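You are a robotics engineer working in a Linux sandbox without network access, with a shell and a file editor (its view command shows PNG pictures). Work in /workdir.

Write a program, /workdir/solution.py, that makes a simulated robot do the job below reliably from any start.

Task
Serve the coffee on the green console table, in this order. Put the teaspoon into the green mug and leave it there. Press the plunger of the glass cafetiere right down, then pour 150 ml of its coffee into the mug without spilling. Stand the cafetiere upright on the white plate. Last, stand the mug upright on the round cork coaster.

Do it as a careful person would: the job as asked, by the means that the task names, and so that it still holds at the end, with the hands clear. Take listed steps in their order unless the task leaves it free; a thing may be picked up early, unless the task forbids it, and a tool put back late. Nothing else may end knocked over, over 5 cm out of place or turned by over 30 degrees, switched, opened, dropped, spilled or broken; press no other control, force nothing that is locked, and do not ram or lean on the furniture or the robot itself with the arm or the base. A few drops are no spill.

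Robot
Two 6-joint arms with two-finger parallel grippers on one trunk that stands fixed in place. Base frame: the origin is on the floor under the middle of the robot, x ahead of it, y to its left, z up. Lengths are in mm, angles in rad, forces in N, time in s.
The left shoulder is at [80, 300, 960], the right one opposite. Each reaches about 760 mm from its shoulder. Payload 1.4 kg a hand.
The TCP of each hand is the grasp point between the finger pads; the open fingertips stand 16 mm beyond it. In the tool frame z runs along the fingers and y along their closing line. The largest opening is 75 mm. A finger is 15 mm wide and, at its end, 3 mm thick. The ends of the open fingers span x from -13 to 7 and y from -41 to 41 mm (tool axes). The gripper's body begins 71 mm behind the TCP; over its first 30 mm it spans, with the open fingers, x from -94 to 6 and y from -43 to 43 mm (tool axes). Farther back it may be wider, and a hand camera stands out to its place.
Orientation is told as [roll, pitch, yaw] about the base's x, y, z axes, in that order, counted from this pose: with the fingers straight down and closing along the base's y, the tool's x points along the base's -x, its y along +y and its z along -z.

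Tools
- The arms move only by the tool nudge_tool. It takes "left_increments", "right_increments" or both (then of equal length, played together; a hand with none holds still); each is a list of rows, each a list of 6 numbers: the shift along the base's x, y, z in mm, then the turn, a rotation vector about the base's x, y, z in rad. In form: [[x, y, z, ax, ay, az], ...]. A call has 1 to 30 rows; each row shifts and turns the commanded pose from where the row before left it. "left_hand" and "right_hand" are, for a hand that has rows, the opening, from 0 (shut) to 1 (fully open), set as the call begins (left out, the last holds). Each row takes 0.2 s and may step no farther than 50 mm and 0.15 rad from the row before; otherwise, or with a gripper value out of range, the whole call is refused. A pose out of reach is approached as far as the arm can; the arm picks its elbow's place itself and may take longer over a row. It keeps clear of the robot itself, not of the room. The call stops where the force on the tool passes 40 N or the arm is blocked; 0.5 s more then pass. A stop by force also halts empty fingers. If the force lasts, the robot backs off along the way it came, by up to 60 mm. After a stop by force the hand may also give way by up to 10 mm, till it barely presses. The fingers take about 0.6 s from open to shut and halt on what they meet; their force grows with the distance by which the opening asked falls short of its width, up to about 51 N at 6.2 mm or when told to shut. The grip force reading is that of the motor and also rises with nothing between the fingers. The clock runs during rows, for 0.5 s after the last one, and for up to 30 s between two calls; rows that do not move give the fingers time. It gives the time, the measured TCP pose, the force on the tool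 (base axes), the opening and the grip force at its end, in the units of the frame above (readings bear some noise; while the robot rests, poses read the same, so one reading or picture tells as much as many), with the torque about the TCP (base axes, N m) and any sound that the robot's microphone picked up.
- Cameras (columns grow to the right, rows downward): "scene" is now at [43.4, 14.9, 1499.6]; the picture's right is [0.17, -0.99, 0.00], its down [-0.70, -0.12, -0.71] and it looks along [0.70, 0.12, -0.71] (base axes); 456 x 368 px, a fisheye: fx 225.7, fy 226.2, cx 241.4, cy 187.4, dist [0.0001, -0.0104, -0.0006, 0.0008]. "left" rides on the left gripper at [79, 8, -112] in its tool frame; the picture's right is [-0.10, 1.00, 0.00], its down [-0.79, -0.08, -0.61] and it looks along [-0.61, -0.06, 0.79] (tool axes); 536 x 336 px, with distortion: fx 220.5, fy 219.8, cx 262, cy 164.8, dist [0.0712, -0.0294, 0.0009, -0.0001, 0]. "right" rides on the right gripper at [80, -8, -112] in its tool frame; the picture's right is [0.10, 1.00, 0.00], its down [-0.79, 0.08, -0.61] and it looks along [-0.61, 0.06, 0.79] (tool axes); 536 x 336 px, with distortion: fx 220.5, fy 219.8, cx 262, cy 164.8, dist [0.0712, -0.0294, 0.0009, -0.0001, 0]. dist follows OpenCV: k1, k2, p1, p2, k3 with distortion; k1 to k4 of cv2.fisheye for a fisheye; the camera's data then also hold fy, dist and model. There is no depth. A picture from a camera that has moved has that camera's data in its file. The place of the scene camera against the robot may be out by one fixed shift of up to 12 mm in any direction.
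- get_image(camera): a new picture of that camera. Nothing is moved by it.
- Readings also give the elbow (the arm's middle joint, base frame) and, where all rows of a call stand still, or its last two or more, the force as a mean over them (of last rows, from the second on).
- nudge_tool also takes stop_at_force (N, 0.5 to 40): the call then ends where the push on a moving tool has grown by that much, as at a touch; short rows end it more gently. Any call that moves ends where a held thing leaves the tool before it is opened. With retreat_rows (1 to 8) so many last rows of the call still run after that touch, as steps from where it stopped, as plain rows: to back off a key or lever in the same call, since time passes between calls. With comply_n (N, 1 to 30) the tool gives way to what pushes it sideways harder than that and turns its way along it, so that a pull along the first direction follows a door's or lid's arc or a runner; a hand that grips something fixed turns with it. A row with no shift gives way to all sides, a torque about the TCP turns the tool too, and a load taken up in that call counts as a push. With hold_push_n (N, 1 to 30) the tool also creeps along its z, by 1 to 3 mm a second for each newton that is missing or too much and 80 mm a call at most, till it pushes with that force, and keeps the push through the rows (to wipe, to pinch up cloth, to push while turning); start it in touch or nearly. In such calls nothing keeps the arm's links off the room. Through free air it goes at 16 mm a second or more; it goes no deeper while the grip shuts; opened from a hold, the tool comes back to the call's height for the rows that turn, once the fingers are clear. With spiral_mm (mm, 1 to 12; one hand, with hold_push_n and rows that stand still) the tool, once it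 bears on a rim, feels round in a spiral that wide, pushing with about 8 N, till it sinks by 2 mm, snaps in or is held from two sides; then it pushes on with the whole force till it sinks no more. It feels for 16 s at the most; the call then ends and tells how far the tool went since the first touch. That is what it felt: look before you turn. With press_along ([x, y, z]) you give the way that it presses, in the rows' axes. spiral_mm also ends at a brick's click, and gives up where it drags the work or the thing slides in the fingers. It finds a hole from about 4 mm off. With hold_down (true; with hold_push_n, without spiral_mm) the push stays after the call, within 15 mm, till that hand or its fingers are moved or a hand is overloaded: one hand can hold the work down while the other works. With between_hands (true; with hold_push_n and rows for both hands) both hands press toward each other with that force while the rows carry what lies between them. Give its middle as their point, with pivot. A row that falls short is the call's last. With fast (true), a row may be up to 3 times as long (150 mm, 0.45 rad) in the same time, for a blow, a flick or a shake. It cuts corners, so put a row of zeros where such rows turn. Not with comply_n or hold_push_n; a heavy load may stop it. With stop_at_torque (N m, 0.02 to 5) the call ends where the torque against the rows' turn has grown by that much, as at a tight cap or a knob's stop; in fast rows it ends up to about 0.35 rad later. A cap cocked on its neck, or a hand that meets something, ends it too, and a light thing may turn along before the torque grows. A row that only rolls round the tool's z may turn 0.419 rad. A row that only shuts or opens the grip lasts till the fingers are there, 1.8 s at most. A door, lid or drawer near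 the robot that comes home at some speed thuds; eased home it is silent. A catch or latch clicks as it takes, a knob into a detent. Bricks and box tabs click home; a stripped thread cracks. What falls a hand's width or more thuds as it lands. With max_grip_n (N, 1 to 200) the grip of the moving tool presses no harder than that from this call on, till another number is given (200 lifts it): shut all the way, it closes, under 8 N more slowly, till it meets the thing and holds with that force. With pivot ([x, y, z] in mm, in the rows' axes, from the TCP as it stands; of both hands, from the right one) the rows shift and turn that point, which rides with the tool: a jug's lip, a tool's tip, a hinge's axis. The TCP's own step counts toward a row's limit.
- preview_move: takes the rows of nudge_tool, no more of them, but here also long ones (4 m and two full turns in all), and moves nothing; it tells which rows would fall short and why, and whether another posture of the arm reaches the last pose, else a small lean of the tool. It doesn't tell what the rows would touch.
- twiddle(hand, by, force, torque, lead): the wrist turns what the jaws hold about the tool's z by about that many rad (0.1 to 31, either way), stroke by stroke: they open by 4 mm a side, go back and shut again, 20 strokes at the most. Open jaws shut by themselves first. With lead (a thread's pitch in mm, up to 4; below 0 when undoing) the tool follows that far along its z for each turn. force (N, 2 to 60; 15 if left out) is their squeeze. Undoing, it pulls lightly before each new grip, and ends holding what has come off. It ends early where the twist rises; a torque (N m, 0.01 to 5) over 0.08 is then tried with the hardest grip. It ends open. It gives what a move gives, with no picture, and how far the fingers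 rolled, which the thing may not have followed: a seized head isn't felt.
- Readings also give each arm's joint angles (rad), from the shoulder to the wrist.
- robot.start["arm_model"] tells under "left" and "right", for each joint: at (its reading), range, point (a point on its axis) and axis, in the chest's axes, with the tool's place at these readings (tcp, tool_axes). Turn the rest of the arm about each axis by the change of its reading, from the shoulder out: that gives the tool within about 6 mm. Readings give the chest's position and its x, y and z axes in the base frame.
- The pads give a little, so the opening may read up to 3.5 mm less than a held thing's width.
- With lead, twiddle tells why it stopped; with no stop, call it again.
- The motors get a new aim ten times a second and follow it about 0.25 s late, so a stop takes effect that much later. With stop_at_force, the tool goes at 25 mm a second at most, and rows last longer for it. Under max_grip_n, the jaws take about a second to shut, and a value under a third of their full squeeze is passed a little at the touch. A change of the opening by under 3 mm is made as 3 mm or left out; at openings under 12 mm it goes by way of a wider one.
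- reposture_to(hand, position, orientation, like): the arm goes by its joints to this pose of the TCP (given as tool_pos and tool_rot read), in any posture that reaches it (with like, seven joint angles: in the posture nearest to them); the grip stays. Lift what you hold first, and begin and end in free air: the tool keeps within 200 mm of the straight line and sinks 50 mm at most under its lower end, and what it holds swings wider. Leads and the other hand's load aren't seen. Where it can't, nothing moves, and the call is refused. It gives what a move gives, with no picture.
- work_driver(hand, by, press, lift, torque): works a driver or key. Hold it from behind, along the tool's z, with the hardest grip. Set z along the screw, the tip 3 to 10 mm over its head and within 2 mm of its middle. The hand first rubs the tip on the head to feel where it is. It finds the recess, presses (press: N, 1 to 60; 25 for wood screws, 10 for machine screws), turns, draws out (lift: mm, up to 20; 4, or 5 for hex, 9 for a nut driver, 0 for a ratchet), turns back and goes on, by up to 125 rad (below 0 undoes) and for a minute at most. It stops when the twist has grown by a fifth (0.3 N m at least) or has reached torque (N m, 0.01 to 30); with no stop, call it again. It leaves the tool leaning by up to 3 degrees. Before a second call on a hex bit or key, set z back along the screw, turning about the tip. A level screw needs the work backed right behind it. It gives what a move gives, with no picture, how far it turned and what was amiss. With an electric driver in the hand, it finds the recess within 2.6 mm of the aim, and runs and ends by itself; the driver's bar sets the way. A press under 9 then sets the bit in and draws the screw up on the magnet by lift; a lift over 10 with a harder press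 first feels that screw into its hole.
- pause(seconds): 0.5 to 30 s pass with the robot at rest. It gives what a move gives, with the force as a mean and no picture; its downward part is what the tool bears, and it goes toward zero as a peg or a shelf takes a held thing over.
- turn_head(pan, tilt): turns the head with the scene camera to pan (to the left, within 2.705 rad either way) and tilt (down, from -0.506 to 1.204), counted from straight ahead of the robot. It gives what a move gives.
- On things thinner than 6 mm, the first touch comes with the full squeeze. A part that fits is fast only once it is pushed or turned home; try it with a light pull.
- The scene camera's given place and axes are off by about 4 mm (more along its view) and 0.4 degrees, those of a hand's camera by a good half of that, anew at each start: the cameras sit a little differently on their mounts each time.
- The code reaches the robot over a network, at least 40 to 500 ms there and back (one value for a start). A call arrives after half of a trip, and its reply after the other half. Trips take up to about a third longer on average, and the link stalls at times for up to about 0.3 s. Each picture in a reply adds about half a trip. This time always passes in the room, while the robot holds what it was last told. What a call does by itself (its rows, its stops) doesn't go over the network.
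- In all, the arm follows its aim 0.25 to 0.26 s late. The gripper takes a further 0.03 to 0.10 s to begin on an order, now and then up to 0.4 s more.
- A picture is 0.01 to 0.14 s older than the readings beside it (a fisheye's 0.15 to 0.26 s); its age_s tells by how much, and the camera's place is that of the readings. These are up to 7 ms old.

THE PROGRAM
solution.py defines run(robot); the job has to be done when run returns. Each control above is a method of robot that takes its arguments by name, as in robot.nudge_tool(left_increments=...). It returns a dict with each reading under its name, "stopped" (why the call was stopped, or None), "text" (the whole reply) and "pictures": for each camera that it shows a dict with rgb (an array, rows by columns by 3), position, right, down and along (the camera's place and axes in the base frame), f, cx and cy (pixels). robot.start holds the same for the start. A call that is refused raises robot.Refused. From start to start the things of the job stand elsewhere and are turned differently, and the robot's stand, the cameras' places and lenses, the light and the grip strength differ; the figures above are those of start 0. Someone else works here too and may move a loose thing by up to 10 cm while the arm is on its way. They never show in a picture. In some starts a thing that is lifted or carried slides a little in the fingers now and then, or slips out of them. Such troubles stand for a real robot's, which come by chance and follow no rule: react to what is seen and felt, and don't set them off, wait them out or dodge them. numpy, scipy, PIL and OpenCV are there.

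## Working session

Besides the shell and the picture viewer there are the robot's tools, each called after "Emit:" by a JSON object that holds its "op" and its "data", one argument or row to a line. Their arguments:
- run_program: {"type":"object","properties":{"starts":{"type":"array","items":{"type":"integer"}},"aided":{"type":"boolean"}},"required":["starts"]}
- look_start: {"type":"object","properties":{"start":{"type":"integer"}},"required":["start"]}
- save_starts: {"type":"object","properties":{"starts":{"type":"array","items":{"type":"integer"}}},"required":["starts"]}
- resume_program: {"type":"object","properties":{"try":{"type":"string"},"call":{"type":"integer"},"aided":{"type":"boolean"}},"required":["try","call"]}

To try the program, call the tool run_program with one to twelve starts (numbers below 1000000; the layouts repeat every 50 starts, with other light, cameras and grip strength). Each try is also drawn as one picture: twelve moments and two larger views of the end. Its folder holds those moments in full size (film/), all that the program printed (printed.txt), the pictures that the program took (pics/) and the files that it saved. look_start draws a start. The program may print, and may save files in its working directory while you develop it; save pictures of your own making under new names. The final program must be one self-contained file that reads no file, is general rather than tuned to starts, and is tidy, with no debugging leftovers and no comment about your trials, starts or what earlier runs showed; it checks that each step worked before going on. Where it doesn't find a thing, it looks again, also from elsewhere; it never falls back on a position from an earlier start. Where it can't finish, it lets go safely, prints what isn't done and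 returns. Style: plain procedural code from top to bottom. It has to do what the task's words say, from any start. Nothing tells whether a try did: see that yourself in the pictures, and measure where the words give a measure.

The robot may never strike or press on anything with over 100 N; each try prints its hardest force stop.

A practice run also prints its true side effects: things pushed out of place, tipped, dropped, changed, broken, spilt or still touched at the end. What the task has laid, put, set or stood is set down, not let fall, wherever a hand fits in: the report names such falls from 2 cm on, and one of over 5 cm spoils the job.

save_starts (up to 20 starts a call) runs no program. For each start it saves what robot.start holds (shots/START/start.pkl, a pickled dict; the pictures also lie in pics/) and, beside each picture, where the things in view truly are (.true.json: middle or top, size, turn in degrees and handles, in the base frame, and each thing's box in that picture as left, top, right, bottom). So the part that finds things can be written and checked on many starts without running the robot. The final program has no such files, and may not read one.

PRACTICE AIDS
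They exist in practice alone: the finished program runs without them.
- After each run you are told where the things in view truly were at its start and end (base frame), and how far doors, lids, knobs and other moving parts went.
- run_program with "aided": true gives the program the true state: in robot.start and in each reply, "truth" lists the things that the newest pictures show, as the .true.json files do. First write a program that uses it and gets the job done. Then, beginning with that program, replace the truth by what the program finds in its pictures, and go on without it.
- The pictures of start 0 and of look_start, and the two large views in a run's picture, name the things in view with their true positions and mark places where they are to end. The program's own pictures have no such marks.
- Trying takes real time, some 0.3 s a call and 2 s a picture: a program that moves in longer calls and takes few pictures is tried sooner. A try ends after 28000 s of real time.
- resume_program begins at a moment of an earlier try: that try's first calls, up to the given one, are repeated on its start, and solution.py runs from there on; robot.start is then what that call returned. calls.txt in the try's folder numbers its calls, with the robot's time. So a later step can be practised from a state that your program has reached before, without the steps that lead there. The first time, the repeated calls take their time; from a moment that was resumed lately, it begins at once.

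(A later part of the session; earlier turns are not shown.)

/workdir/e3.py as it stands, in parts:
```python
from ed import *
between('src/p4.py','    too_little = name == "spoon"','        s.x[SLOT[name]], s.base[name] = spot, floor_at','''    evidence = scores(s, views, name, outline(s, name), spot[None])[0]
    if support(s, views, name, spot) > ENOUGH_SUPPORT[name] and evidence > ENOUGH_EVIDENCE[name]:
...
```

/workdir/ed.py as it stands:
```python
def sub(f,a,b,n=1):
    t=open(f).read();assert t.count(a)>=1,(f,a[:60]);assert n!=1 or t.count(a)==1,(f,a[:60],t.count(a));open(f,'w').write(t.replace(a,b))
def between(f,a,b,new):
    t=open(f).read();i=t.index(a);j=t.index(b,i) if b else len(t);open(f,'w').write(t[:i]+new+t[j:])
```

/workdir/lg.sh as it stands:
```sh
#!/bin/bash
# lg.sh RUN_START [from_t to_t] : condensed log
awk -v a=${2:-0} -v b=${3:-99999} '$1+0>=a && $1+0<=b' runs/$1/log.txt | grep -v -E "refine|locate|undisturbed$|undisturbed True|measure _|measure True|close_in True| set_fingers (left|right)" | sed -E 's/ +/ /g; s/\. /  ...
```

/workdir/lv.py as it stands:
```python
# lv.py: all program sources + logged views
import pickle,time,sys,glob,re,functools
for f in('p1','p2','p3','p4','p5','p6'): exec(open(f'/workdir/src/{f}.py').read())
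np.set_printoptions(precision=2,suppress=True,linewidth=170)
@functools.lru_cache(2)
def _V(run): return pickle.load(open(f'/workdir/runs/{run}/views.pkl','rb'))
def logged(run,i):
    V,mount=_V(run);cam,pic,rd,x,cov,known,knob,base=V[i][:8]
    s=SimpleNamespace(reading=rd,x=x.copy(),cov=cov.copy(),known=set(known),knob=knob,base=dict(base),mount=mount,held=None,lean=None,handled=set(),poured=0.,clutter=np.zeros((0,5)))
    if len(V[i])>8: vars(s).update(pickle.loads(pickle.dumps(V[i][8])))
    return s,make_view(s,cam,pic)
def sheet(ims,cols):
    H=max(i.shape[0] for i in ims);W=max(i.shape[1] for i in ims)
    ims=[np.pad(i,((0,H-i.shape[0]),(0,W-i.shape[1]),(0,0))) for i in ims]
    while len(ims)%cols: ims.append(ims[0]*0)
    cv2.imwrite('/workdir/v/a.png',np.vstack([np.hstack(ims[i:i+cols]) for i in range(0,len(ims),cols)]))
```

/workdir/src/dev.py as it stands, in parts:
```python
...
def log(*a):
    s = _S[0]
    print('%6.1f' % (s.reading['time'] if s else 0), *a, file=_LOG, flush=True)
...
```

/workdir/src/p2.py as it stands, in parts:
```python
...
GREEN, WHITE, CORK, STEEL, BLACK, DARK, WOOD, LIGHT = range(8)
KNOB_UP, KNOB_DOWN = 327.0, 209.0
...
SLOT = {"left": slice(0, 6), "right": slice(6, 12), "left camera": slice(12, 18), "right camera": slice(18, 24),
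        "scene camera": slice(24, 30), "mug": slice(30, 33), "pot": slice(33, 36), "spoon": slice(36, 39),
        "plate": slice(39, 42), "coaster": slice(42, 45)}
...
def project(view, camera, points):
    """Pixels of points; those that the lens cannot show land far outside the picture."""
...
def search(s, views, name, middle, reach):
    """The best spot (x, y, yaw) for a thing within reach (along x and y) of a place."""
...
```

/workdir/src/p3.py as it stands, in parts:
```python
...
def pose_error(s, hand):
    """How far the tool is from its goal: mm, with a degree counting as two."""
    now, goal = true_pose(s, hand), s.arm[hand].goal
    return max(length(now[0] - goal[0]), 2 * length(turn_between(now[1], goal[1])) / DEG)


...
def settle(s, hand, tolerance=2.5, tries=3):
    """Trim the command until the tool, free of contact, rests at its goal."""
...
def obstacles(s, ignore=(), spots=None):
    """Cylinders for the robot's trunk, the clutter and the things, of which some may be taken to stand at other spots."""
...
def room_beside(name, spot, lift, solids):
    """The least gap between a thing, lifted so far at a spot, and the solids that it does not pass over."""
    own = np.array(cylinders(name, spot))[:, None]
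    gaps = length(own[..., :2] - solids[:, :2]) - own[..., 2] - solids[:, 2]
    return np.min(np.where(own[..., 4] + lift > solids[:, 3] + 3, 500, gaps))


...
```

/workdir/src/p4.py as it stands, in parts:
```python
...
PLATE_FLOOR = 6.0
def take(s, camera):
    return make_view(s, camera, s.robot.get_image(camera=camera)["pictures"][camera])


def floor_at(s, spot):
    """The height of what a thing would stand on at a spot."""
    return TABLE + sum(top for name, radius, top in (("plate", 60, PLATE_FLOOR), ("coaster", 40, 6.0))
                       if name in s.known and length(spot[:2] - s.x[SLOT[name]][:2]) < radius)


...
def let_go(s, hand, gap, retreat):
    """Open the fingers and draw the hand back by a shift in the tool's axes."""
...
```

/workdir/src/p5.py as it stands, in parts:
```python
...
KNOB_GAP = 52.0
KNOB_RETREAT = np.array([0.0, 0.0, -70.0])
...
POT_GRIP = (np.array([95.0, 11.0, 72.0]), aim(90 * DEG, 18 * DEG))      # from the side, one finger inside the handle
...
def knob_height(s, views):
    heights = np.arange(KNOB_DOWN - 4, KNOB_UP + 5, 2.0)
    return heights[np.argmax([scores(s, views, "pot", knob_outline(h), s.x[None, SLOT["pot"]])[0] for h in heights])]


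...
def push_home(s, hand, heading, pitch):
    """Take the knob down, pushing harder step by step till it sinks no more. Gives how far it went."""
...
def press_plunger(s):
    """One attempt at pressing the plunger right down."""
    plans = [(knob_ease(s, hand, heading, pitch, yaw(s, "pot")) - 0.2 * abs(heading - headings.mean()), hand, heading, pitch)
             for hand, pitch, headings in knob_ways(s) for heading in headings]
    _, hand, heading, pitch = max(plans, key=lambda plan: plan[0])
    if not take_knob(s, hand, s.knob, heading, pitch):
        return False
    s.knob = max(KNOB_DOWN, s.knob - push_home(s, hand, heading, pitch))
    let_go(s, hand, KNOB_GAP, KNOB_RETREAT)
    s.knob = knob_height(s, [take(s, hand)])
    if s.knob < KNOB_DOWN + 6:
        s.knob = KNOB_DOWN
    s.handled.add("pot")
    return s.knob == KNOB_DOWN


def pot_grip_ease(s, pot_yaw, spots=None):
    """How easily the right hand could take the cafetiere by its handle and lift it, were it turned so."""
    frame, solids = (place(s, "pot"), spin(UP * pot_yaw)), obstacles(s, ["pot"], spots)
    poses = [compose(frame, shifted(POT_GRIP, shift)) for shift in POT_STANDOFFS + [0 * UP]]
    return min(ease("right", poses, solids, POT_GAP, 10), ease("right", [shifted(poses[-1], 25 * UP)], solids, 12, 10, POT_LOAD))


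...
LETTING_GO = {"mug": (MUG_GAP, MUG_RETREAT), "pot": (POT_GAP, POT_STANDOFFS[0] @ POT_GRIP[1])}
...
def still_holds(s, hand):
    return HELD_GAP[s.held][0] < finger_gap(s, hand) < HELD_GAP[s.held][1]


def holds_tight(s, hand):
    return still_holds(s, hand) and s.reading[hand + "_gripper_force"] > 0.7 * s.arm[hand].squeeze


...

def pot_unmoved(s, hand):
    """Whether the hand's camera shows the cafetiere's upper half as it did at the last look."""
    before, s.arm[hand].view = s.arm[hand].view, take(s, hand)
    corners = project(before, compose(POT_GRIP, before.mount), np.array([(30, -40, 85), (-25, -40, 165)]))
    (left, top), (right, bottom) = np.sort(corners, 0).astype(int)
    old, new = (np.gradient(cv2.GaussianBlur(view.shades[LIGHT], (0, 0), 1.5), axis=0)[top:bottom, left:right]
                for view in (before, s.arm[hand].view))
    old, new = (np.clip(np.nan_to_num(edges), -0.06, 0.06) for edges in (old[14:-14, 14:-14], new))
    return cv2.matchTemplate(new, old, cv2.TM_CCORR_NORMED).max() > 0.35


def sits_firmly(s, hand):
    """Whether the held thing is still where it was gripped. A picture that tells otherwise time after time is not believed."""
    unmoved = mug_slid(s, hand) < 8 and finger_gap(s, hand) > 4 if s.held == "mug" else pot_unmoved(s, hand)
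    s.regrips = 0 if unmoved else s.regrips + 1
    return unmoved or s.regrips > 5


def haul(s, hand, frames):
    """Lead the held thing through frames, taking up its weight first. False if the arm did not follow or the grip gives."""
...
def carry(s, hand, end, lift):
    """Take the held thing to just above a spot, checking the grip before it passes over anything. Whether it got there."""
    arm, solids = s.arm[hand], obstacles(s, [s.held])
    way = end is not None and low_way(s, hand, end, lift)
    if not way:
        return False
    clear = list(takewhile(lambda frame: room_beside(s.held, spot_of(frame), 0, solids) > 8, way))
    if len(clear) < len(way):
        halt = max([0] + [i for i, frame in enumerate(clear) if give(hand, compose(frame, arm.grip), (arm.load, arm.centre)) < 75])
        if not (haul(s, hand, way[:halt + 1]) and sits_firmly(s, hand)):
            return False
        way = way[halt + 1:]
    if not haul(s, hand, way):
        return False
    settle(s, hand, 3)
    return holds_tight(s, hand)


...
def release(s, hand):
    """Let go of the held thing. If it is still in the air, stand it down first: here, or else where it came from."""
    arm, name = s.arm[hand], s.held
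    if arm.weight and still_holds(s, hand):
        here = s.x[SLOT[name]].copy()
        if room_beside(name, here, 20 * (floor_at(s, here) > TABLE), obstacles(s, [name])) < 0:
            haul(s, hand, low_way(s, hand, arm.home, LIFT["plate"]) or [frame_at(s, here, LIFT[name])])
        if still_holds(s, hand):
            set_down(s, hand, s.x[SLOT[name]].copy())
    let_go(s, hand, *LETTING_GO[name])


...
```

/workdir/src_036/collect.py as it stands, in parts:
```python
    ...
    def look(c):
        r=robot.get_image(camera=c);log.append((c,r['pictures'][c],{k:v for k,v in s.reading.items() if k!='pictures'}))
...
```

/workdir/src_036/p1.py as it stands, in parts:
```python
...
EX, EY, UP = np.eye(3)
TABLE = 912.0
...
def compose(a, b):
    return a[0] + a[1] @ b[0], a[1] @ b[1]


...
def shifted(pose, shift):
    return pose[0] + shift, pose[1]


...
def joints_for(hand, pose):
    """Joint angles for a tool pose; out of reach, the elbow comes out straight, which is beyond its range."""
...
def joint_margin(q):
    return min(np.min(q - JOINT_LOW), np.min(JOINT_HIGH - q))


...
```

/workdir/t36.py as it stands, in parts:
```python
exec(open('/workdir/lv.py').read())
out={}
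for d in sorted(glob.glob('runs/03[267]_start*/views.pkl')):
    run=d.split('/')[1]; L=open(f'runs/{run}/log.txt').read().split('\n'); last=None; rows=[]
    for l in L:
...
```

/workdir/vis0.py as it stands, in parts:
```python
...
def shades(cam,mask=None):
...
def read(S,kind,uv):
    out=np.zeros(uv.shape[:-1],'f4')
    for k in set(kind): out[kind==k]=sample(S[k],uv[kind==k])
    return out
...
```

View /workdir/v/a.png

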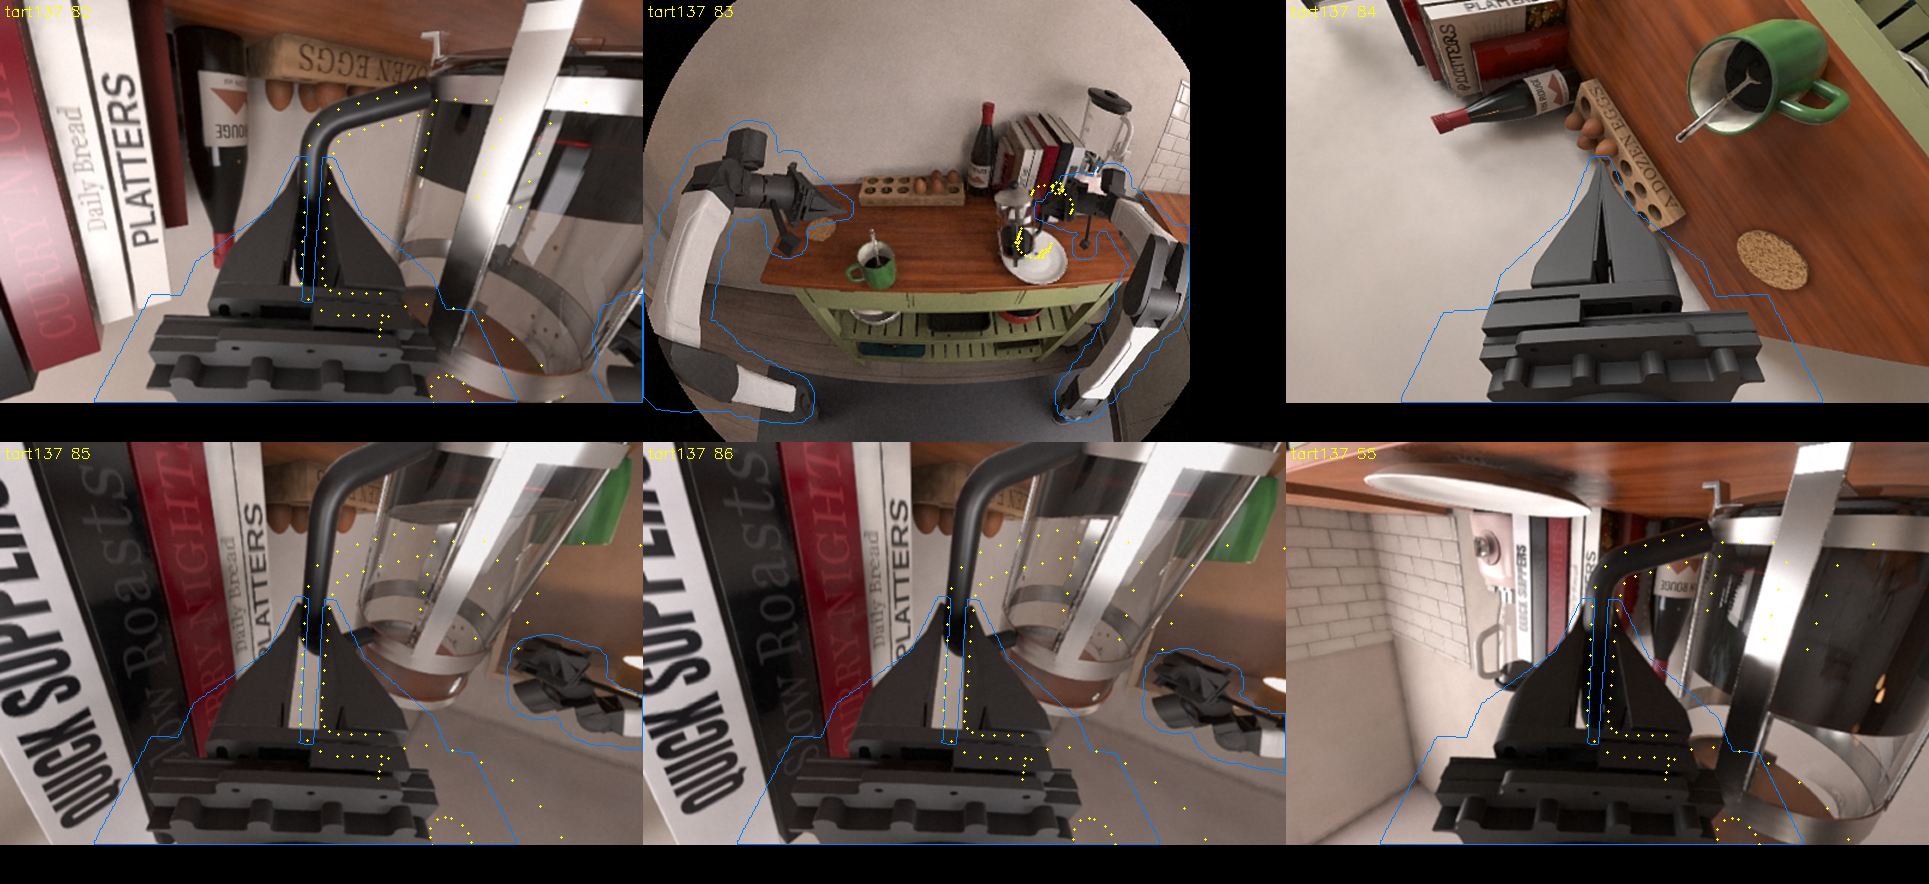

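```bash
cd /workdir; export OMP_NUM_THREADS=1 OPENBLAS_NUM_THREADS=1; W=170 ./lg.sh 038_start145 70 200 | grep -v "pic .* scene\|SNAP\|travel" | head -80; grep -n "knob_height" runs/038_start145/log.txt | grep ">"; grep -B1 " knob_height _" runs/038_start145/log.txt | grep pic
```

```text
 70.2  l 18 <[652 139 1090] h-31 p30 r-90> err [-0.7 -0.5 3.1] [-0.1 -0.1 -0.1] lag 5 F [-10.5,0.9,-3.8] gap 0.0 40.1 w0.0 
 70.2 pic 11 left
 70.2 part mug [-0.1 0.3 0.3] 0.63
 70.2 LEAN -3
 70.2 ML 0 
 70.2 -> peep True
 70.2 -> spoon_into_mug True
 78.2  l 29 <[310 410 1100] h-25 p38 r-0> err [-0.4 -0.5 -1] [-0.3 0.3 0.1] lag 3 F [3.4,3.3,3.8] gap 0.0 40.1 w0.0 
 78.2 pic 13 left
 78.2 pic 14 right
 78.2 AT coaster [627.2 387.9 4] mug [648.1 123 67.3] plate [558.1 -253 -0.1] pot [653.3 -43 -155] knob 327.0 lean -70 ml 0
 78.2 press_plunger
 78.2 take_knob right 327.00 0.06 -0.38
 78.2 close_in right pot <[0 0 329] h158 p-22 r0> _ 52.00
 96.2  r 33 <[588 -47 1215] h3 p-22 r-0> err [-0.8 -1.1 1.8] [0.3 0 -0.1] lag 10 F [-0.2,-0.6,1.0] gap 52.1 0.1 w0.0 
 96.2 pic 16 left
 96.2 pic 17 right
 99.1  r 5 <[654 -43 1241] h3 p-22 r-0> err [-1.4 -0.7 1.8] [0.1 0.1 -0.2] lag 6 F [-10.6,-5.9,-4.1] gap 52.1 0.0 w0.0 
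 100.6 -> set_fingers 24.10
 100.6 -> take_knob True
 100.6 push_home right 0.06 -0.38
 105.3  r 20 <[654 -43 1123] h3 p2 r-0> err [0.4 1.1 11.8] [1.5 -1.5 0] lag 52 F [-4.6,-2.7,1.8] gap 24.1 52.3 w-3.0 
 107.0  r 5 <[654 -43 1123] h3 p2 r-0> err [0.4 1 -0.4] [1 0 -0] lag 75 F [0.9,0.6,6.3] gap 24.1 51.4 w-5.0 
 108.7  r 5 <[654 -43 1123] h3 p2 r-0> err [0.3 1.1 -0.9] [0.9 -0 0.1] lag 88 F [4.6,3.4,8.7] gap 24.1 52.1 w-7.0 
 110.0  r 2 <[654 -43 1123] h3 p2 r-0> err [-0.1 1 3.4] [1.3 -0.4 -0] lag 7 F [-0.5,-1.7,-0.2] gap 24.1 51.7 w0.0 
 110.0 -> push_home 120.76
 110.0 let_go right 52.00 [0 0 -70]
 111.0  r 1 <[654 -43 1123] h3 p2 r-0> err [0 0.9 3.3] [1.2 -0.4 0] lag 7 F [-2.7,-1.6,0.3] gap 24.1 52.3 w0.0 
 112.5 -> set_fingers 52.30
 114.2  r 5 <[584 -47 1125] h3 p2 r-0> err [0.5 1.2 -4.1] [-0.2 0.5 -0.2] lag 7 F [7.8,4.4,2.1] gap 52.3 0.2 w0.0 
 114.2 pic 18 right
 114.2 knob_height _
 114.2 -> knob_height 215.00
 114.2 -> press_plunger False
 121.5  r 30 <[310 -410 1100] h25 p38 r0> err [-1.1 1 -0.9] [-0.2 0.4 -0.1] lag 2 F [2.6,-1.8,3.1] gap 0.0 37.0 w0.0 
 121.5 pic 20 left
 121.5 pic 21 right
 121.5 AT coaster [627.8 388.7 4] mug [648.8 123.7 67.4] plate [558.7 -252.1 -0.2] pot [652.9 -42.4 -155.4] knob 215.0 lean -70 ml 0
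 121.5 press_plunger
 121.5 take_knob left 215.00 -0.52 0.00
 121.5 close_in left pot <[0 0 217] h125 p1 r0> _ 52.00
 133.7  l 27 <[592 -7 1130] h-30 p1 r0> err [-1 -0.7 4] [-0.5 -0.6 0] lag 4 F [-3.1,2.1,0.0] gap 51.7 0.0 w0.0 
 133.7 pic 23 right
 133.7 pic 24 left
 136.6  l 5 <[654 -43 1129] h-30 p1 r0> err [-0.9 0.4 2.4] [0.3 -0.2 -0.1] lag 6 F [-12.5,6.8,-4.2] gap 51.7 0.0 w0.0 
 137.5  l 1 <[654 -43 1129] h-30 p1 r0> err [1.1 0.6 3.1] [-0.3 -0.4 0.2] lag 5 F [-5.1,2.7,-0.1] gap 51.7 0.0 w0.0 
 138.4  l 1 <[654 -43 1129] h-30 p1 r0> err [0.4 -0.8 0.4] [-0.3 -0.3 0.2] lag 11 F [1.5,-1.1,1.6] gap 51.7 0.1 w0.0 
 139.9 -> set_fingers 24.40
 139.9 -> take_knob True
 139.9 push_home left -0.52 0.00
 144.6  l 20 <[654 -43 1123] h-30 p2 r-0> err [1.4 1.2 4.3] [-0.5 -0.4 0.5] lag 52 F [-2.0,2.0,2.9] gap 24.4 52.3 w-3.0 
 146.8  l 5 <[654 -43 1123] h-30 p2 r-0> err [2 1.4 6.5] [-0.9 -1 0.5] lag 0 F [-0.7,-1.1,1.7] gap 24.4 52.0 w-5.0 stopped in row 5 (left hand): the arm was blocked; the 
 148.2  l 2 <[654 -43 1123] h-30 p2 r-0> err [1 -0.3 5.6] [-0.7 -0.9 0.1] lag 13 F [-0.7,0.2,0.1] gap 24.4 52.0 w0.0 
 148.2 -> push_home -0.59
 148.2 let_go left 52.00 [0 0 -70]
 149.1  l 1 <[654 -43 1123] h-30 p2 r-0> err [1.1 -0.1 5.7] [-0.7 -0.9 0.1] lag 13 F [-2.4,1.1,0.2] gap 24.4 52.2 w0.0 
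 150.6 -> set_fingers 52.30
 152.3  l 5 <[594 -8 1125] h-30 p2 r-0> err [1.5 -0.7 -8] [0.4 1.2 -0.1] lag 11 F [6.8,-3.9,1.9] gap 52.3 0.1 w0.0 
 152.3 pic 25 left
 152.3 knob_height _
 152.3 -> knob_height 217.00
 152.3 -> press_plunger False
 159.0  l 27 <[310 410 1100] h-25 p38 r-0> err [-0.6 -0.3 -4.8] [0.2 0.7 -0.3] lag 4 F [2.6,0.8,3.4] gap 0.0 40.6 w0.0 
 159.0 pic 27 left
 159.0 pic 28 right
 159.0 AT coaster [627.9 388.6 4] mug [649.1 123.6 67.6] plate [559.5 -252 -0.2] pot [654 -43.8 -157.6] knob 217.0 lean -70 ml 0
 159.0 press_plunger
 159.0 take_knob left 217.00 -0.52 0.00
 159.0 close_in left pot <[0 0 219] h128 p0 r0> _ 52.00
 171.4  l 27 <[593 -9 1131] h-30 p0 r0> err [-0.9 -0 -1.5] [0.3 0.3 -0] lag 5 F [-0.5,1.1,0.8] gap 52.3 0.0 w0.0 
 171.4 pic 30 right
 171.4 pic 31 left
 174.4  l 5 <[656 -44 1131] h-30 p0 r0> err [0.1 1.4 -1.7] [0.2 0.3 0.1] lag 3 F [-12.9,7.2,-4.4] gap 52.3 0.1 w0.0 
 176.1 -> set_fingers 24.10
 176.1 -> take_knob True
 176.1 push_home left -0.52 0.00
 180.8  l 20 <[656 -44 1123] h-30 p2 r0> err [1 2 4.8] [-0.1 -0.2 0.3] lag 51 F [-7.7,3.4,1.3] gap 24.1 52.0 w-3.0 
 183.0  l 5 <[656 -44 1123] h-30 p2 r0> err [0.6 0.3 7.4] [-0.4 -0.7 0.2] lag 0 F [0.7,-1.5,1.6] gap 24.1 51.9 w-5.0 stopped in row 5 (left hand): the arm was blocked; th
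 184.1  l 2 <[656 -44 1123] h-30 p2 r0> err [0.4 -0.2 7.4] [-0.5 -1 0] lag 12 F [7.7,-4.1,3.6] gap 24.1 52.1 w0.0 
 184.1 -> push_home -0.71
120: 114.2   -> knob_height 215.00
168: 152.3   -> knob_height 217.00
214: 188.2   -> knob_height 217.00
260: 223.5   -> knob_height 215.00
306: 258.9   -> knob_height 217.00
352: 293.0   -> knob_height 221.00
 114.2   pic 18 right
 152.3   pic 25 left
 188.2   pic 32 left
 223.5   pic 39 left
 258.9   pic 46 left
 293.0   pic 53 left
```

```bash
cd /workdir; export OMP_NUM_THREADS=1 OPENBLAS_NUM_THREADS=1; python vw.py 038_start145 1.5 2 17+ 18 25 53; grep -h "> knob_height" runs/03[678]*/log.txt | awk '{print $4}' | sort | uniq -c;  grep -h "> push_home" runs/03[678]*/log.txt | awk '{printf "%s ", $4}'
```

```text
     10 209.00
     20 211.00
      2 213.00
      2 215.00
      3 217.00
      1 221.00
120.89 122.44 123.09 119.76 114.87 120.04 122.84 116.47 120.52 121.39 121.65 116.31 121.16 116.44 120.73 116.94 116.83 120.90 117.38 122.27 118.43 116.28 115.83 120.61 114.99 115.21 121.45 119.25 121.40 120.30 120.63 121.46 120.76 -0.59 -0.71 3.39 3.29 2.89 
```

View /workdir/v/a.png

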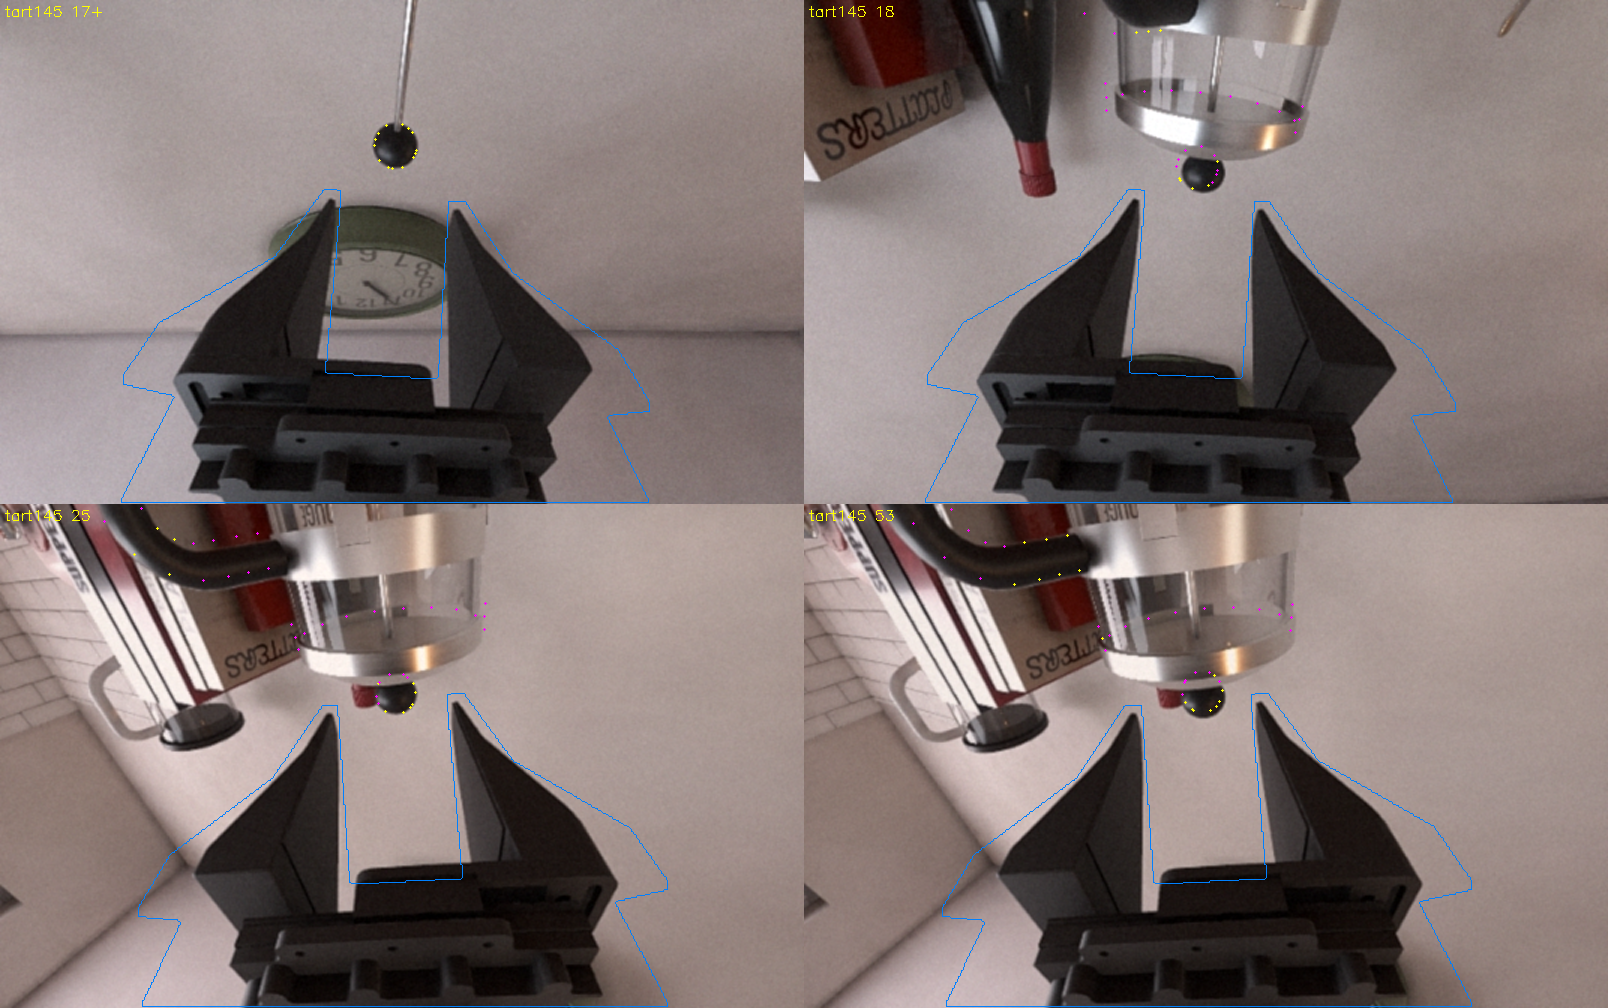

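```bash
cd /workdir; export OMP_NUM_THREADS=1 OPENBLAS_NUM_THREADS=1; cat > t38.py <<'E'
exec(open('/workdir/lv.py').read())
out=[]
for d in sorted(glob.glob('runs/03[2-8]_start*/views.pkl')):
    run=d.split('/')[1]; L=open(f'runs/{run}/log.txt').read().split('\n'); last=None; ref=None; first=None
    for l in L:
        m=re.search(r'pic (\d+) right',l)
        if m: last=int(m.group(1))
        if '-> take_pot True' in l: ref=first=last
        m=re.search(r'LIKE (-?[\d.]+)',l)
        if m and ref is not None:
            vs=[logged(run,i)[1] for i in (first,ref,last)]
            out.append((run,first,ref,last,float(m.group(1)),[SimpleNamespace(picture=v.picture,mount=v.mount,light=v.shades[LIGHT].astype(np.float16)) for v in vs])); ref=last
pickle.dump(out,open('v/like.pkl','wb')); print(len(out)); print(sorted((round(o[4],2),o[0][:3]+o[0][-3:],o[3]) for o in out)[:22])
ims=[]
for o in sorted(out,key=lambda o:o[4])[:10]:
    for v in o[5][1:]:
        im=np.ascontiguousarray(v.picture['rgb'][...,::-1]); c=project(v,compose(POT_GRIP,v.mount),np.array([(30,-40,85),(-25,-40,165)])).astype(int)
        cv2.rectangle(im,tuple(map(int,c[0])),tuple(map(int,c[1])),(0,255,255),1); im=im[:,180:].copy()
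        cv2.putText(im,'%s %.2f'%(o[0][:3]+o[0][-3:],o[4]),(4,16),0,.5,(0,255,255),1); ims.append(im)
sheet(ims,4)
E
python t38.py
```

```text
67
[(0.09, '036126', 43), (0.15, '036138', 55), (0.19, '038142', 48), (0.22, '038137', 86), (0.23, '038137', 37), (0.25, '036138', 43), (0.3, '036103', 55), (0.35, '038139', 52), (0.41, '038139', 80), (0.52, '038136', 73), (0.58, '037128', 65), (0.64, '036111', 43), (0.66, '037121', 79), (0.67, '038142', 86), (0.68, '037122', 74), (0.71, '037128', 36), (0.71, '038130', 43), (0.71, '038135', 93), (0.72, '038132', 78), (0.75, '038137', 82), (0.76, '037122', 49), (0.76, '038142', 85)]
```

View /workdir/v/a.png

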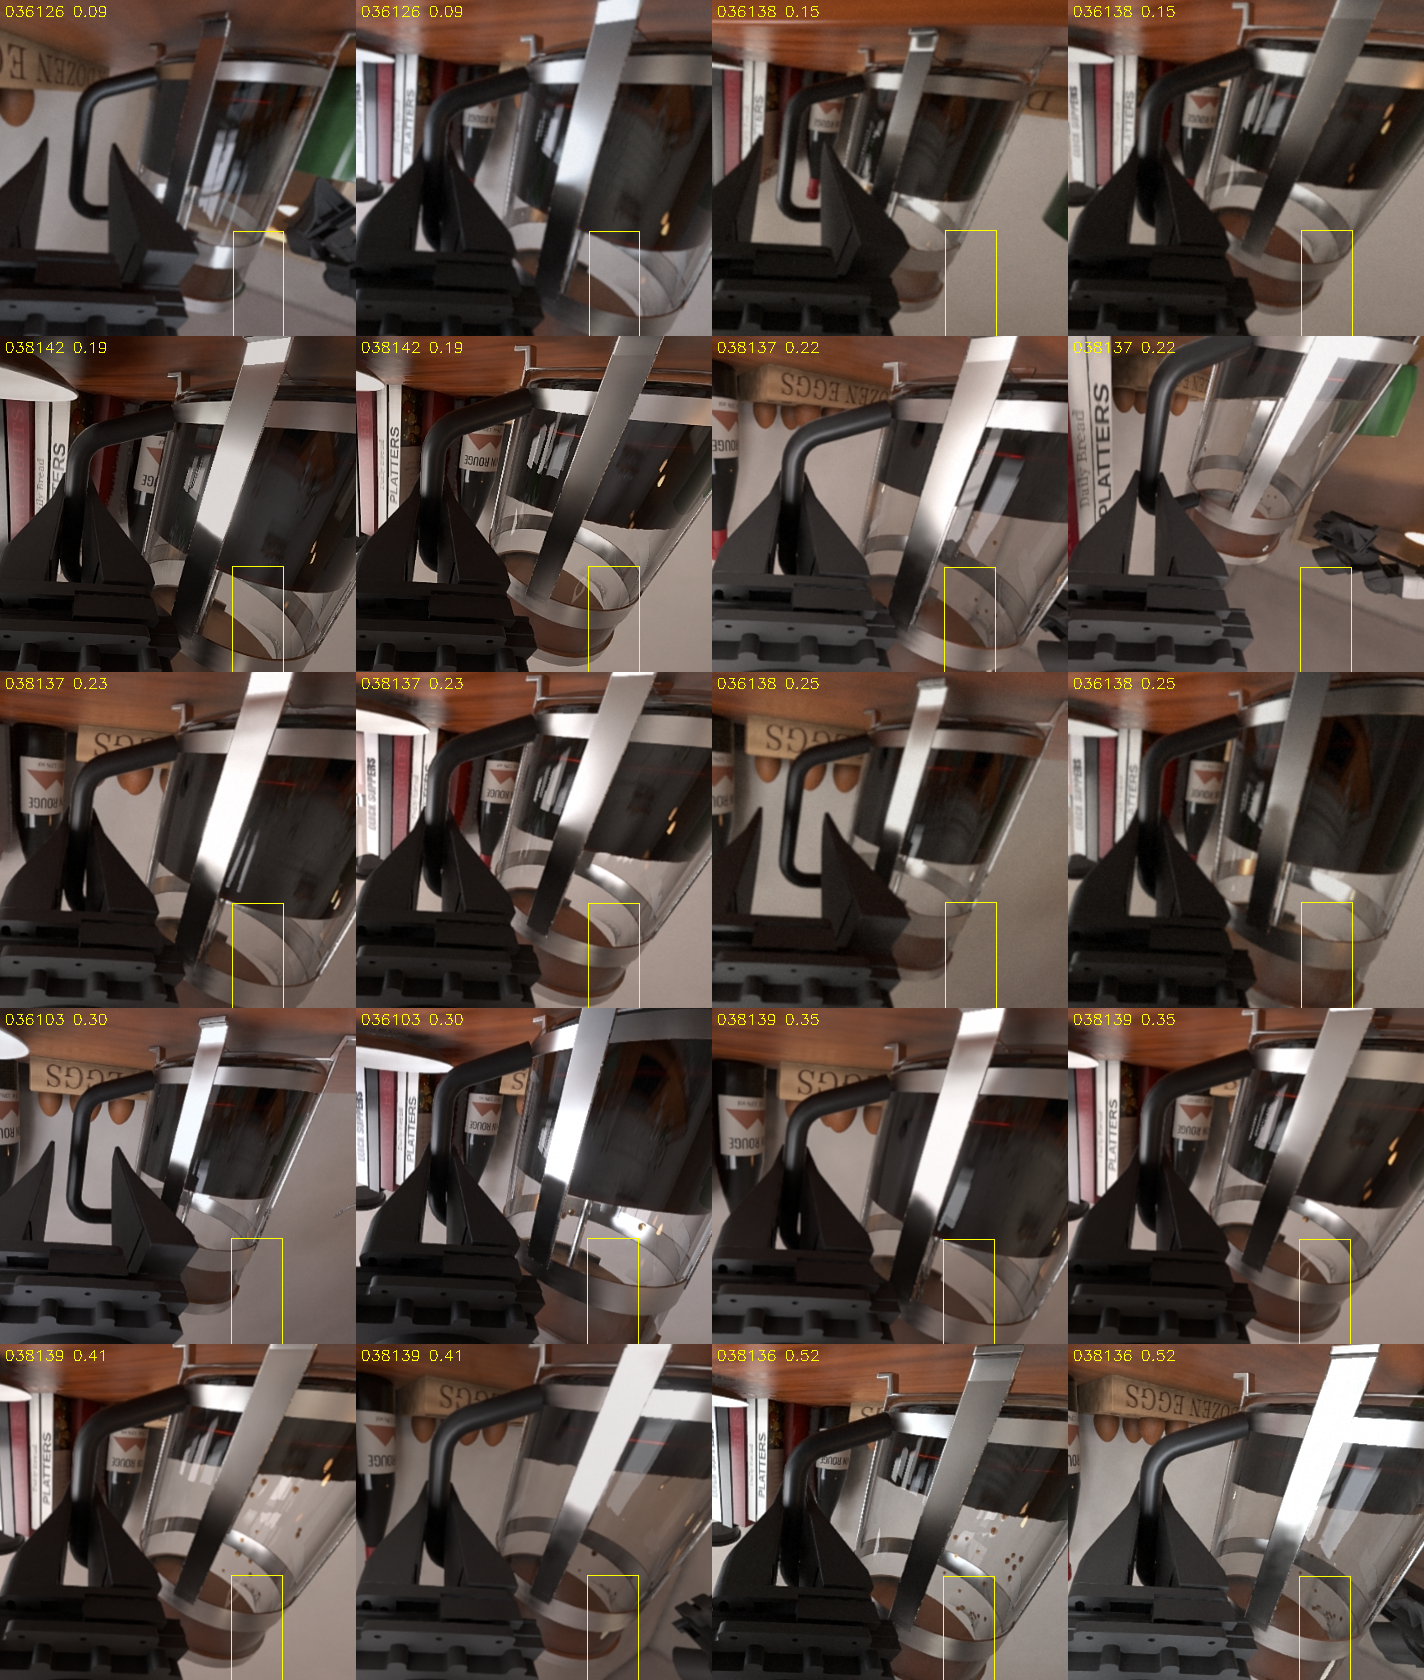

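```bash
cd /workdir; export OMP_NUM_THREADS=1 OPENBLAS_NUM_THREADS=1; cat src/p1.py | sed -n 60,180p; for d in runs/03[78]_start*; do awk '/stand_on right/{p=1} p&&/-> sits_firmly True/{q=1;next} q&&/ r [0-9]+ </{print; exit}' $d/log.txt | sed 's/.*err/err/' | tr -s ' ' | cut -c1-90; done; cat src/x3.py; head -3 runs/038_start137/calls.txt | cut -c1-300
```

```text
def turn_between(a, b):
    return Rotation.from_matrix(b @ a.T).as_rotvec()


def yawed(points, angle):
    """Points turned about the vertical; the angles broadcast against them."""
    c, s = np.cos(angle), np.sin(angle)
    x, y, z = np.moveaxis(points, -1, 0)
    return np.stack(np.broadcast_arrays(c * x - s * y, s * x + c * y, z), -1)


def aim(heading, pitch, roll=0.0):
    """Tool axes for fingers that point along a bearing, pitched down from level; unrolled, the camera is below."""
    return spin(UP * heading) @ spin(EY * (np.pi / 2 + pitch)) @ spin(UP * roll)


def compose(a, b):
    return a[0] + a[1] @ b[0], a[1] @ b[1]


def inverse(a):
    return -a[0] @ a[1], a[1].T


def shifted(pose, shift):
    return pose[0] + shift, pose[1]


def between_poses(a, b, share):
    return a[0] + (b[0] - a[0]) * share, spin(turn_between(a[1], b[1]) * share) @ a[1]


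def line(a, b, step=30.0, turn=0.12):
    """Poses on the straight way from a (left out) to b."""
    n = int(max(1, np.ceil(length(b[0] - a[0]) / step), np.ceil(length(turn_between(a[1], b[1])) / turn)))
    return [between_poses(a, b, share) for share in np.arange(1, n + 1) / n]


# ---------------------------------------------------------------- the arms

UPPER_ARM, FOREARM, WRIST_LINK, ELBOW_BEND = 264.0, 252.3, 74.0, 0.2401
WRIST_TO_TCP = np.array([44.0, 0.0, 166.3])
JOINT_LOW = np.array([-1.7, -1.4, 0.75, -1.5, -1.5, -2.0])
JOINT_HIGH = np.array([1.7, 1.6, 2.9, 1.5, 1.5, 2.0])
LEEWAY = np.array([0.1, 0.1, 0.35, 0.03, 0.03, 0.05])         # of the commands beyond that range
STIFFNESS = np.array([80.0, 80.0, 80.0, 10.0, 10.0, 10.0])      # N m per rad
FRICTION = np.array([0.25, 0.45, 0.55, 0.5, 0.4, 0.35]) * DEG    # by how much a moving joint trails,
LOAD_FRICTION = 0.04                                             # and its share of what a load bends it


def shoulder(hand):
    return np.array([60.0, 300.0 * SIDE[hand], 960.0])


def skeleton(hand, q):
    """A point on each joint's axis, the axes, and the tool pose."""
    ahead, across = toward(q[0]), toward(q[0] + np.pi / 2)
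    slopes = np.array([q[1], q[1] + q[2] - ELBOW_BEND, q[1] + q[2] + q[3]])
    links = np.outer(np.sin(slopes), ahead) + np.outer(np.cos(slopes), UP)
    points = shoulder(hand) + np.cumsum([0 * UP, 20 * ahead, UPPER_ARM * links[0], FOREARM * links[1],
                                         WRIST_LINK * links[2], 0 * UP], 0)
    wrist = spin(UP * q[0]) @ spin(EY * slopes[2])
    tool = wrist @ spin(EX * q[4]) @ spin(UP * q[5])
    axes = np.array([UP, across, across, across, wrist[:, 0], tool[:, 2]])
    return points, axes, (points[5] + tool @ WRIST_TO_TCP, tool)


def tool_pose(hand, q):
    return skeleton(hand, q)[2]


def joints_for(hand, pose):
    """Joint angles for a tool pose; out of reach, the elbow comes out straight, which is beyond its range."""
    wrist = pose[0] - pose[1] @ WRIST_TO_TCP - shoulder(hand)
    swing = bearing(wrist)
    m = spin(-UP * swing) @ pose[1]
    slope = np.arctan2(m[0, 2], m[2, 2]) % (2 * np.pi)
    out = np.hypot(wrist[0], wrist[1]) - 20 - WRIST_LINK * np.sin(slope)
    up = wrist[2] - WRIST_LINK * np.cos(slope)
    bend = np.arccos(np.clip((out ** 2 + up ** 2 - UPPER_ARM ** 2 - FOREARM ** 2) / (2 * UPPER_ARM * FOREARM), -1, 1))
    lift = np.arctan2(out, up) - np.arctan2(FOREARM * np.sin(bend), UPPER_ARM + FOREARM * np.cos(bend))
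    return np.array([swing, lift, bend + ELBOW_BEND, slope - lift - bend - ELBOW_BEND,
                     -np.arcsin(np.clip(m[1, 2], -1, 1)), np.arctan2(m[1, 0], m[1, 1])])


def joint_margin(q):
    return min(np.min(q - JOINT_LOW), np.min(JOINT_HIGH - q))


def read_pose(reading, hand):
    rotation = Rotation.from_euler("xyz", reading[hand + "_tool_rot"]).as_matrix() @ np.diag([-1.0, 1.0, -1.0])
    return np.array(reading[hand + "_tool_pos"], float), rotation


def sag(hand, q, weight, centre):
    """How far the command must lead each joint to bear a weight (N) at a point of the tool frame."""
    points, axes, (tcp, tool) = skeleton(hand, q)
    return weight * np.cross(axes, tcp + tool @ centre - points)[:, 2] / 1000 / STIFFNESS


def hand_balls(gap):
    """Balls (x, y, z, radius) in the tool frame that cover the fingers, the gripper and its camera."""
    finger = [(1, 2, 11, 5), (-1, 4, -2, 8), (-5, 7, -18, 12), (-8, 12, -38, 15), (-12, 16, -56, 19),
              (-28, 7, -22, 10), (-44, 10, -42, 15), (-50, 14, -58, 18), (-78, 10, -60, 15)]
    fingers = [(x, side * (gap / 2 + y), z, r) for side in (-1, 1) for x, y, z, r in finger]
    body = [(x, y, -86, 22) for x in (-14, -44, -74) for y in (-28, 0, 28)]
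    return np.array(fingers + body + [(-44, 0, -125, 34), (20, 0, -125, 14), (50, 0, -125, 12), (84, 0, -124, 19)])


def arm_balls(hand, q, gap):
    """Balls (x, y, z, radius) in the base frame that cover an arm, from the fingertips to the shoulder."""
    points, axes, (tcp, tool) = skeleton(hand, q)
    balls = hand_balls(gap)
    balls[:, :3] = tcp + balls[:, :3] @ tool.T
    slope = q[1] + q[2] + np.pi / 2
    crook = points[2] - 60 * (toward(q[0]) * np.sin(slope) + UP * np.cos(slope))
    links = [(points[4] - 60 * axes[4], points[4], 3, 40), (points[4], points[3], 3, 42),
             (points[3], crook, 7, 42), (crook, points[2], 2, 55), (points[2], points[1], 6, 45)]
    return np.vstack([balls] + [np.c_[np.linspace(a, b, n), np.full(n, r)] for a, b, n, r in links])
err [-1.7 -4.1 -4.6] [-0.8 0.3 -0.6] lag 41 F [-9.1, 6.0, -12.0] gap 11.5 52.9 w7.2 
err [-4.3 -1.4 -3.6] [-0. 0.9 -0.4] lag 34 F [-4.5, 6.9, -9.9] gap 11.5 55.8 w7.4 
err [ 0.9 -4. -1.2] [-0.8 -0.2 -0.2] lag 36 F [-7.9, 5.4, -10.6] gap 11.6 58.7 w7.5 
err [-2.5 -2.6 -1. ] [ 0. 0.3 -0.6] lag 39 F [-11.6, 8.2, -11.3] gap 11.8 52.2 w7.1 
err [-0.3 -1.4 -0. ] [-0.7 0.2 -0.1] lag 41 F [-12.9, 5.9, -11.6] gap 11.6 56.5 w7.6 
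err [-0.6 -3. -0.3] [-0.5 0.4 -0.9] lag 37 F [-7.8, 4.6, -10.6] gap 11.6 50.8 w7.6 
err [-1.8 -2. -4.4] [-0.7 0.7 -0.1] lag 43 F [-10.0, 3.5, -10.6] gap 11.6 50.4 w7.3 
err [ 1.5 -3.6 -1.9] [-0.7 -0.1 -0. ] lag 43 F [-10.5, 6.5, -11.8] gap 11.0 54.6 w7.6 
err [-1.8 -5.7 -0.5] [-0.5 0. -0.8] lag 38 F [-11.2, 6.7, -11.0] gap 11.0 58.9 w7.1 
err [-1.5 -1. -0.8] [-0.1 0.4 -0.7] lag 34 F [-7.2, 5.4, -10.5] gap 11.2 55.9 w7.6 
err [-2.3 -4.4 -2.2] [-0.4 0.5 -1.2] lag 38 F [-4.8, 6.8, -10.4] gap 11.3 60.1 w7.2 
err [-2.1 -4.7 -0.6] [-0.9 -0.4 -0.5] lag 41 F [-5.7, 2.4, -9.6] gap 11.3 50.8 w7.2 
err [ 1.2 -3.9 -1.6] [-0.3 -0. -0.6] lag 41 F [-4.4, 1.4, -9.4] gap 11.4 52.9 w7.4 
err [-0.4 -4.5 -2. ] [-0.4 -0.6 0.1] lag 41 F [-13.6, 6.2, -11.1] gap 11.7 59.6 w7.2 
err [-1.5 -3.5 -1. ] [-0.3 0.7 -0.9] lag 41 F [-12.0, 7.4, -9.7] gap 11.2 59.9 w7.2 
err [-0.6 -5.1 -2.9] [ 0.1 0.1 -0.2] lag 40 F [-11.3, 4.9, -11.5] gap 11.9 55.0 w7.2 
err [-0.8 -7.2 -2.2] [-0.9 -0.4 -0.8] lag 38 F [-10.6, 6.8, -10.4] gap 11.3 59.6 w7.2 
err [-0.3 -3.7 -2.1] [-0.4 0.4 -0.8] lag 39 F [-6.8, 5.1, -9.2] gap 11.1 57.8 w7.6 
err [-11. 16.8 13.7] [4.6 2.3 2.7] lag 24 F [-6.8, 7.4, -6.4] gap 12.7 51.8 w7.7 
err [-0.5 -3.3 -1.3] [ 0.1 0.5 -0.7] lag 36 F [-7.8, 6.5, -9.5] gap 12.0 57.9 w7.5 
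err [-1.1 -4.7 1. ] [-0.5 0.2 -0.4] lag 36 F [-6.4, 3.8, -10.2] gap 11.3 51.5 w7.2 

TRACE = 'sits_firmly'
CANDS = open('/workdir/resume.txt').read().split()
def dev_run(robot):
    here = np.array(robot.start['pictures']['right']['position'])
    ss = [restore(robot, c) for c in CANDS]
    s = min(ss, key=lambda s: length(np.array(s.views[-1].picture['position']) - here)); _S[0] = s
    log('resumed', length(np.array(s.views[-1].picture['position']) - here))
    fresh = dict(missed={}, drained=False, regrips=0)
    for k, v in fresh.items(): vars(s).setdefault(k, v)
    globals()['begin'] = lambda r: s
    steps = [(spoon_into_mug, 8), (press_plunger, 6), (pour_coffee, 5), (pot_onto_plate, 4), (serve, 4)]
    first = 0 if s.lean is None else 1 if s.knob > KNOB_DOWN else 2 if s.poured < 140 else 3
    for a, n in steps[first:]:
        if not achieve(s, a, n): print('failed', a); break
    for h in SIDE: rest(s, h)
1 1.6 s nudge_tool
2 3.2 s nudge_tool
3 3.3 s get_image
```

```bash
cd /workdir; export OMP_NUM_THREADS=1 OPENBLAS_NUM_THREADS=1; cp -r src src_038; cat > e.py <<'E'
from ed import *
between('src/p5.py','    s.knob = max(KNOB_DOWN, s.knob - push_home','def pot_grip_ease','''    sunk = push_home(s, hand, heading, pitch)
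    felt_home = s.knob - sunk < KNOB_DOWN + 6 or sunk < 5
    s.knob = max(KNOB_DOWN, s.knob - sunk)
    let_go(s, hand, KNOB_GAP, KNOB_RETREAT)
    s.knob = knob_height(s, [take(s, hand)])
    if s.knob < KNOB_DOWN + (15 if felt_home else 4):       # half hidden by the lid, it seems higher than it is
        s.knob = KNOB_DOWN
    s.handled.add("pot")
    return s.knob == KNOB_DOWN


''')
between('src/p5.py','def pot_unmoved','def sits_firmly','''def pot_unmoved(s, hand):
    """Whether the hand's camera shows the cafetiere's upper half as it did at the last look."""
    arm = s.arm[hand]
    before, arm.view = arm.view, take(s, hand)
    corners = project(before, compose(POT_GRIP, before.mount), np.array([(30, -40, 85), (-25, -40, 165)]))
    (left, top), (right, bottom) = np.sort(corners, 0).astype(int)
    old, new = (np.gradient(cv2.GaussianBlur(view.shades[LIGHT], (0, 0), 1.5), axis=0)[top:bottom, left:right]
                for view in (before, arm.view))
    old, new = (np.clip(np.nan_to_num(edges), -0.06, 0.06) for edges in (old[14:-14, 14:-14], new))
    unmoved = cv2.matchTemplate(new, old, cv2.TM_CCORR_NORMED).max() > 0.35
    if not unmoved and pose_error(s, hand) > 12:        # it has sunk onto something, at worst the table
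        arm.grip = shifted(arm.grip, (s.base["pot"] - TABLE) * UP)
    return unmoved


''')
sub('src/p5.py','''    if not haul(s, hand, way):
        return False
    settle(s, hand, 3)
    return holds_tight(s, hand)
''','''    arrived = haul(s, hand, way)
    if s.held == "pot" and still_holds(s, hand) and not sits_firmly(s, hand):
        return carry(s, hand, end, lift)
    if arrived:
        settle(s, hand, 3)
    return arrived and holds_tight(s, hand)
''')
sub('src/p5.py','''        here = s.x[SLOT[name]].copy()
        if room_beside(name, here, 20 * (floor_at(s, here) > TABLE), obstacles(s, [name])) < 0:
''','''        here, drawn_back = s.x[SLOT[name]].copy(), shifted(arm.goal, 0.6 * arm.goal[1] @ LETTING_GO[name][1])
        room = room_beside(name, here, 20 * (floor_at(s, here) > TABLE), obstacles(s, [name]))
        if room < 0 or joint_margin(joints_for(hand, drawn_back)) < 0:
''')
sub('src/p4.py','(("plate", 60, PLATE_FLOOR), ("coaster", 40, 6.0))','(("plate", 35, PLATE_FLOOR), ("coaster", 40, 6.0))')
E
PYTHONPATH=/workdir python e.py; echo 038_start137/snap_6.pkl > resume.txt; ./build.sh src/x3.py; grep -n SNAP runs/038_start137/log.txt
```

```text
1975 solution.py
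27:  12.3 SNAP 1 calls 10
86:  70.6 SNAP 2 calls 32
133: 100.9 SNAP 3 calls 50
185: 137.9 SNAP 4 calls 69
256: 190.8 SNAP 5 calls 95
298: 215.7 SNAP 6 calls 109
580: 363.7 SNAP 7 calls 214
620: 396.0 SNAP 8 calls 230
```

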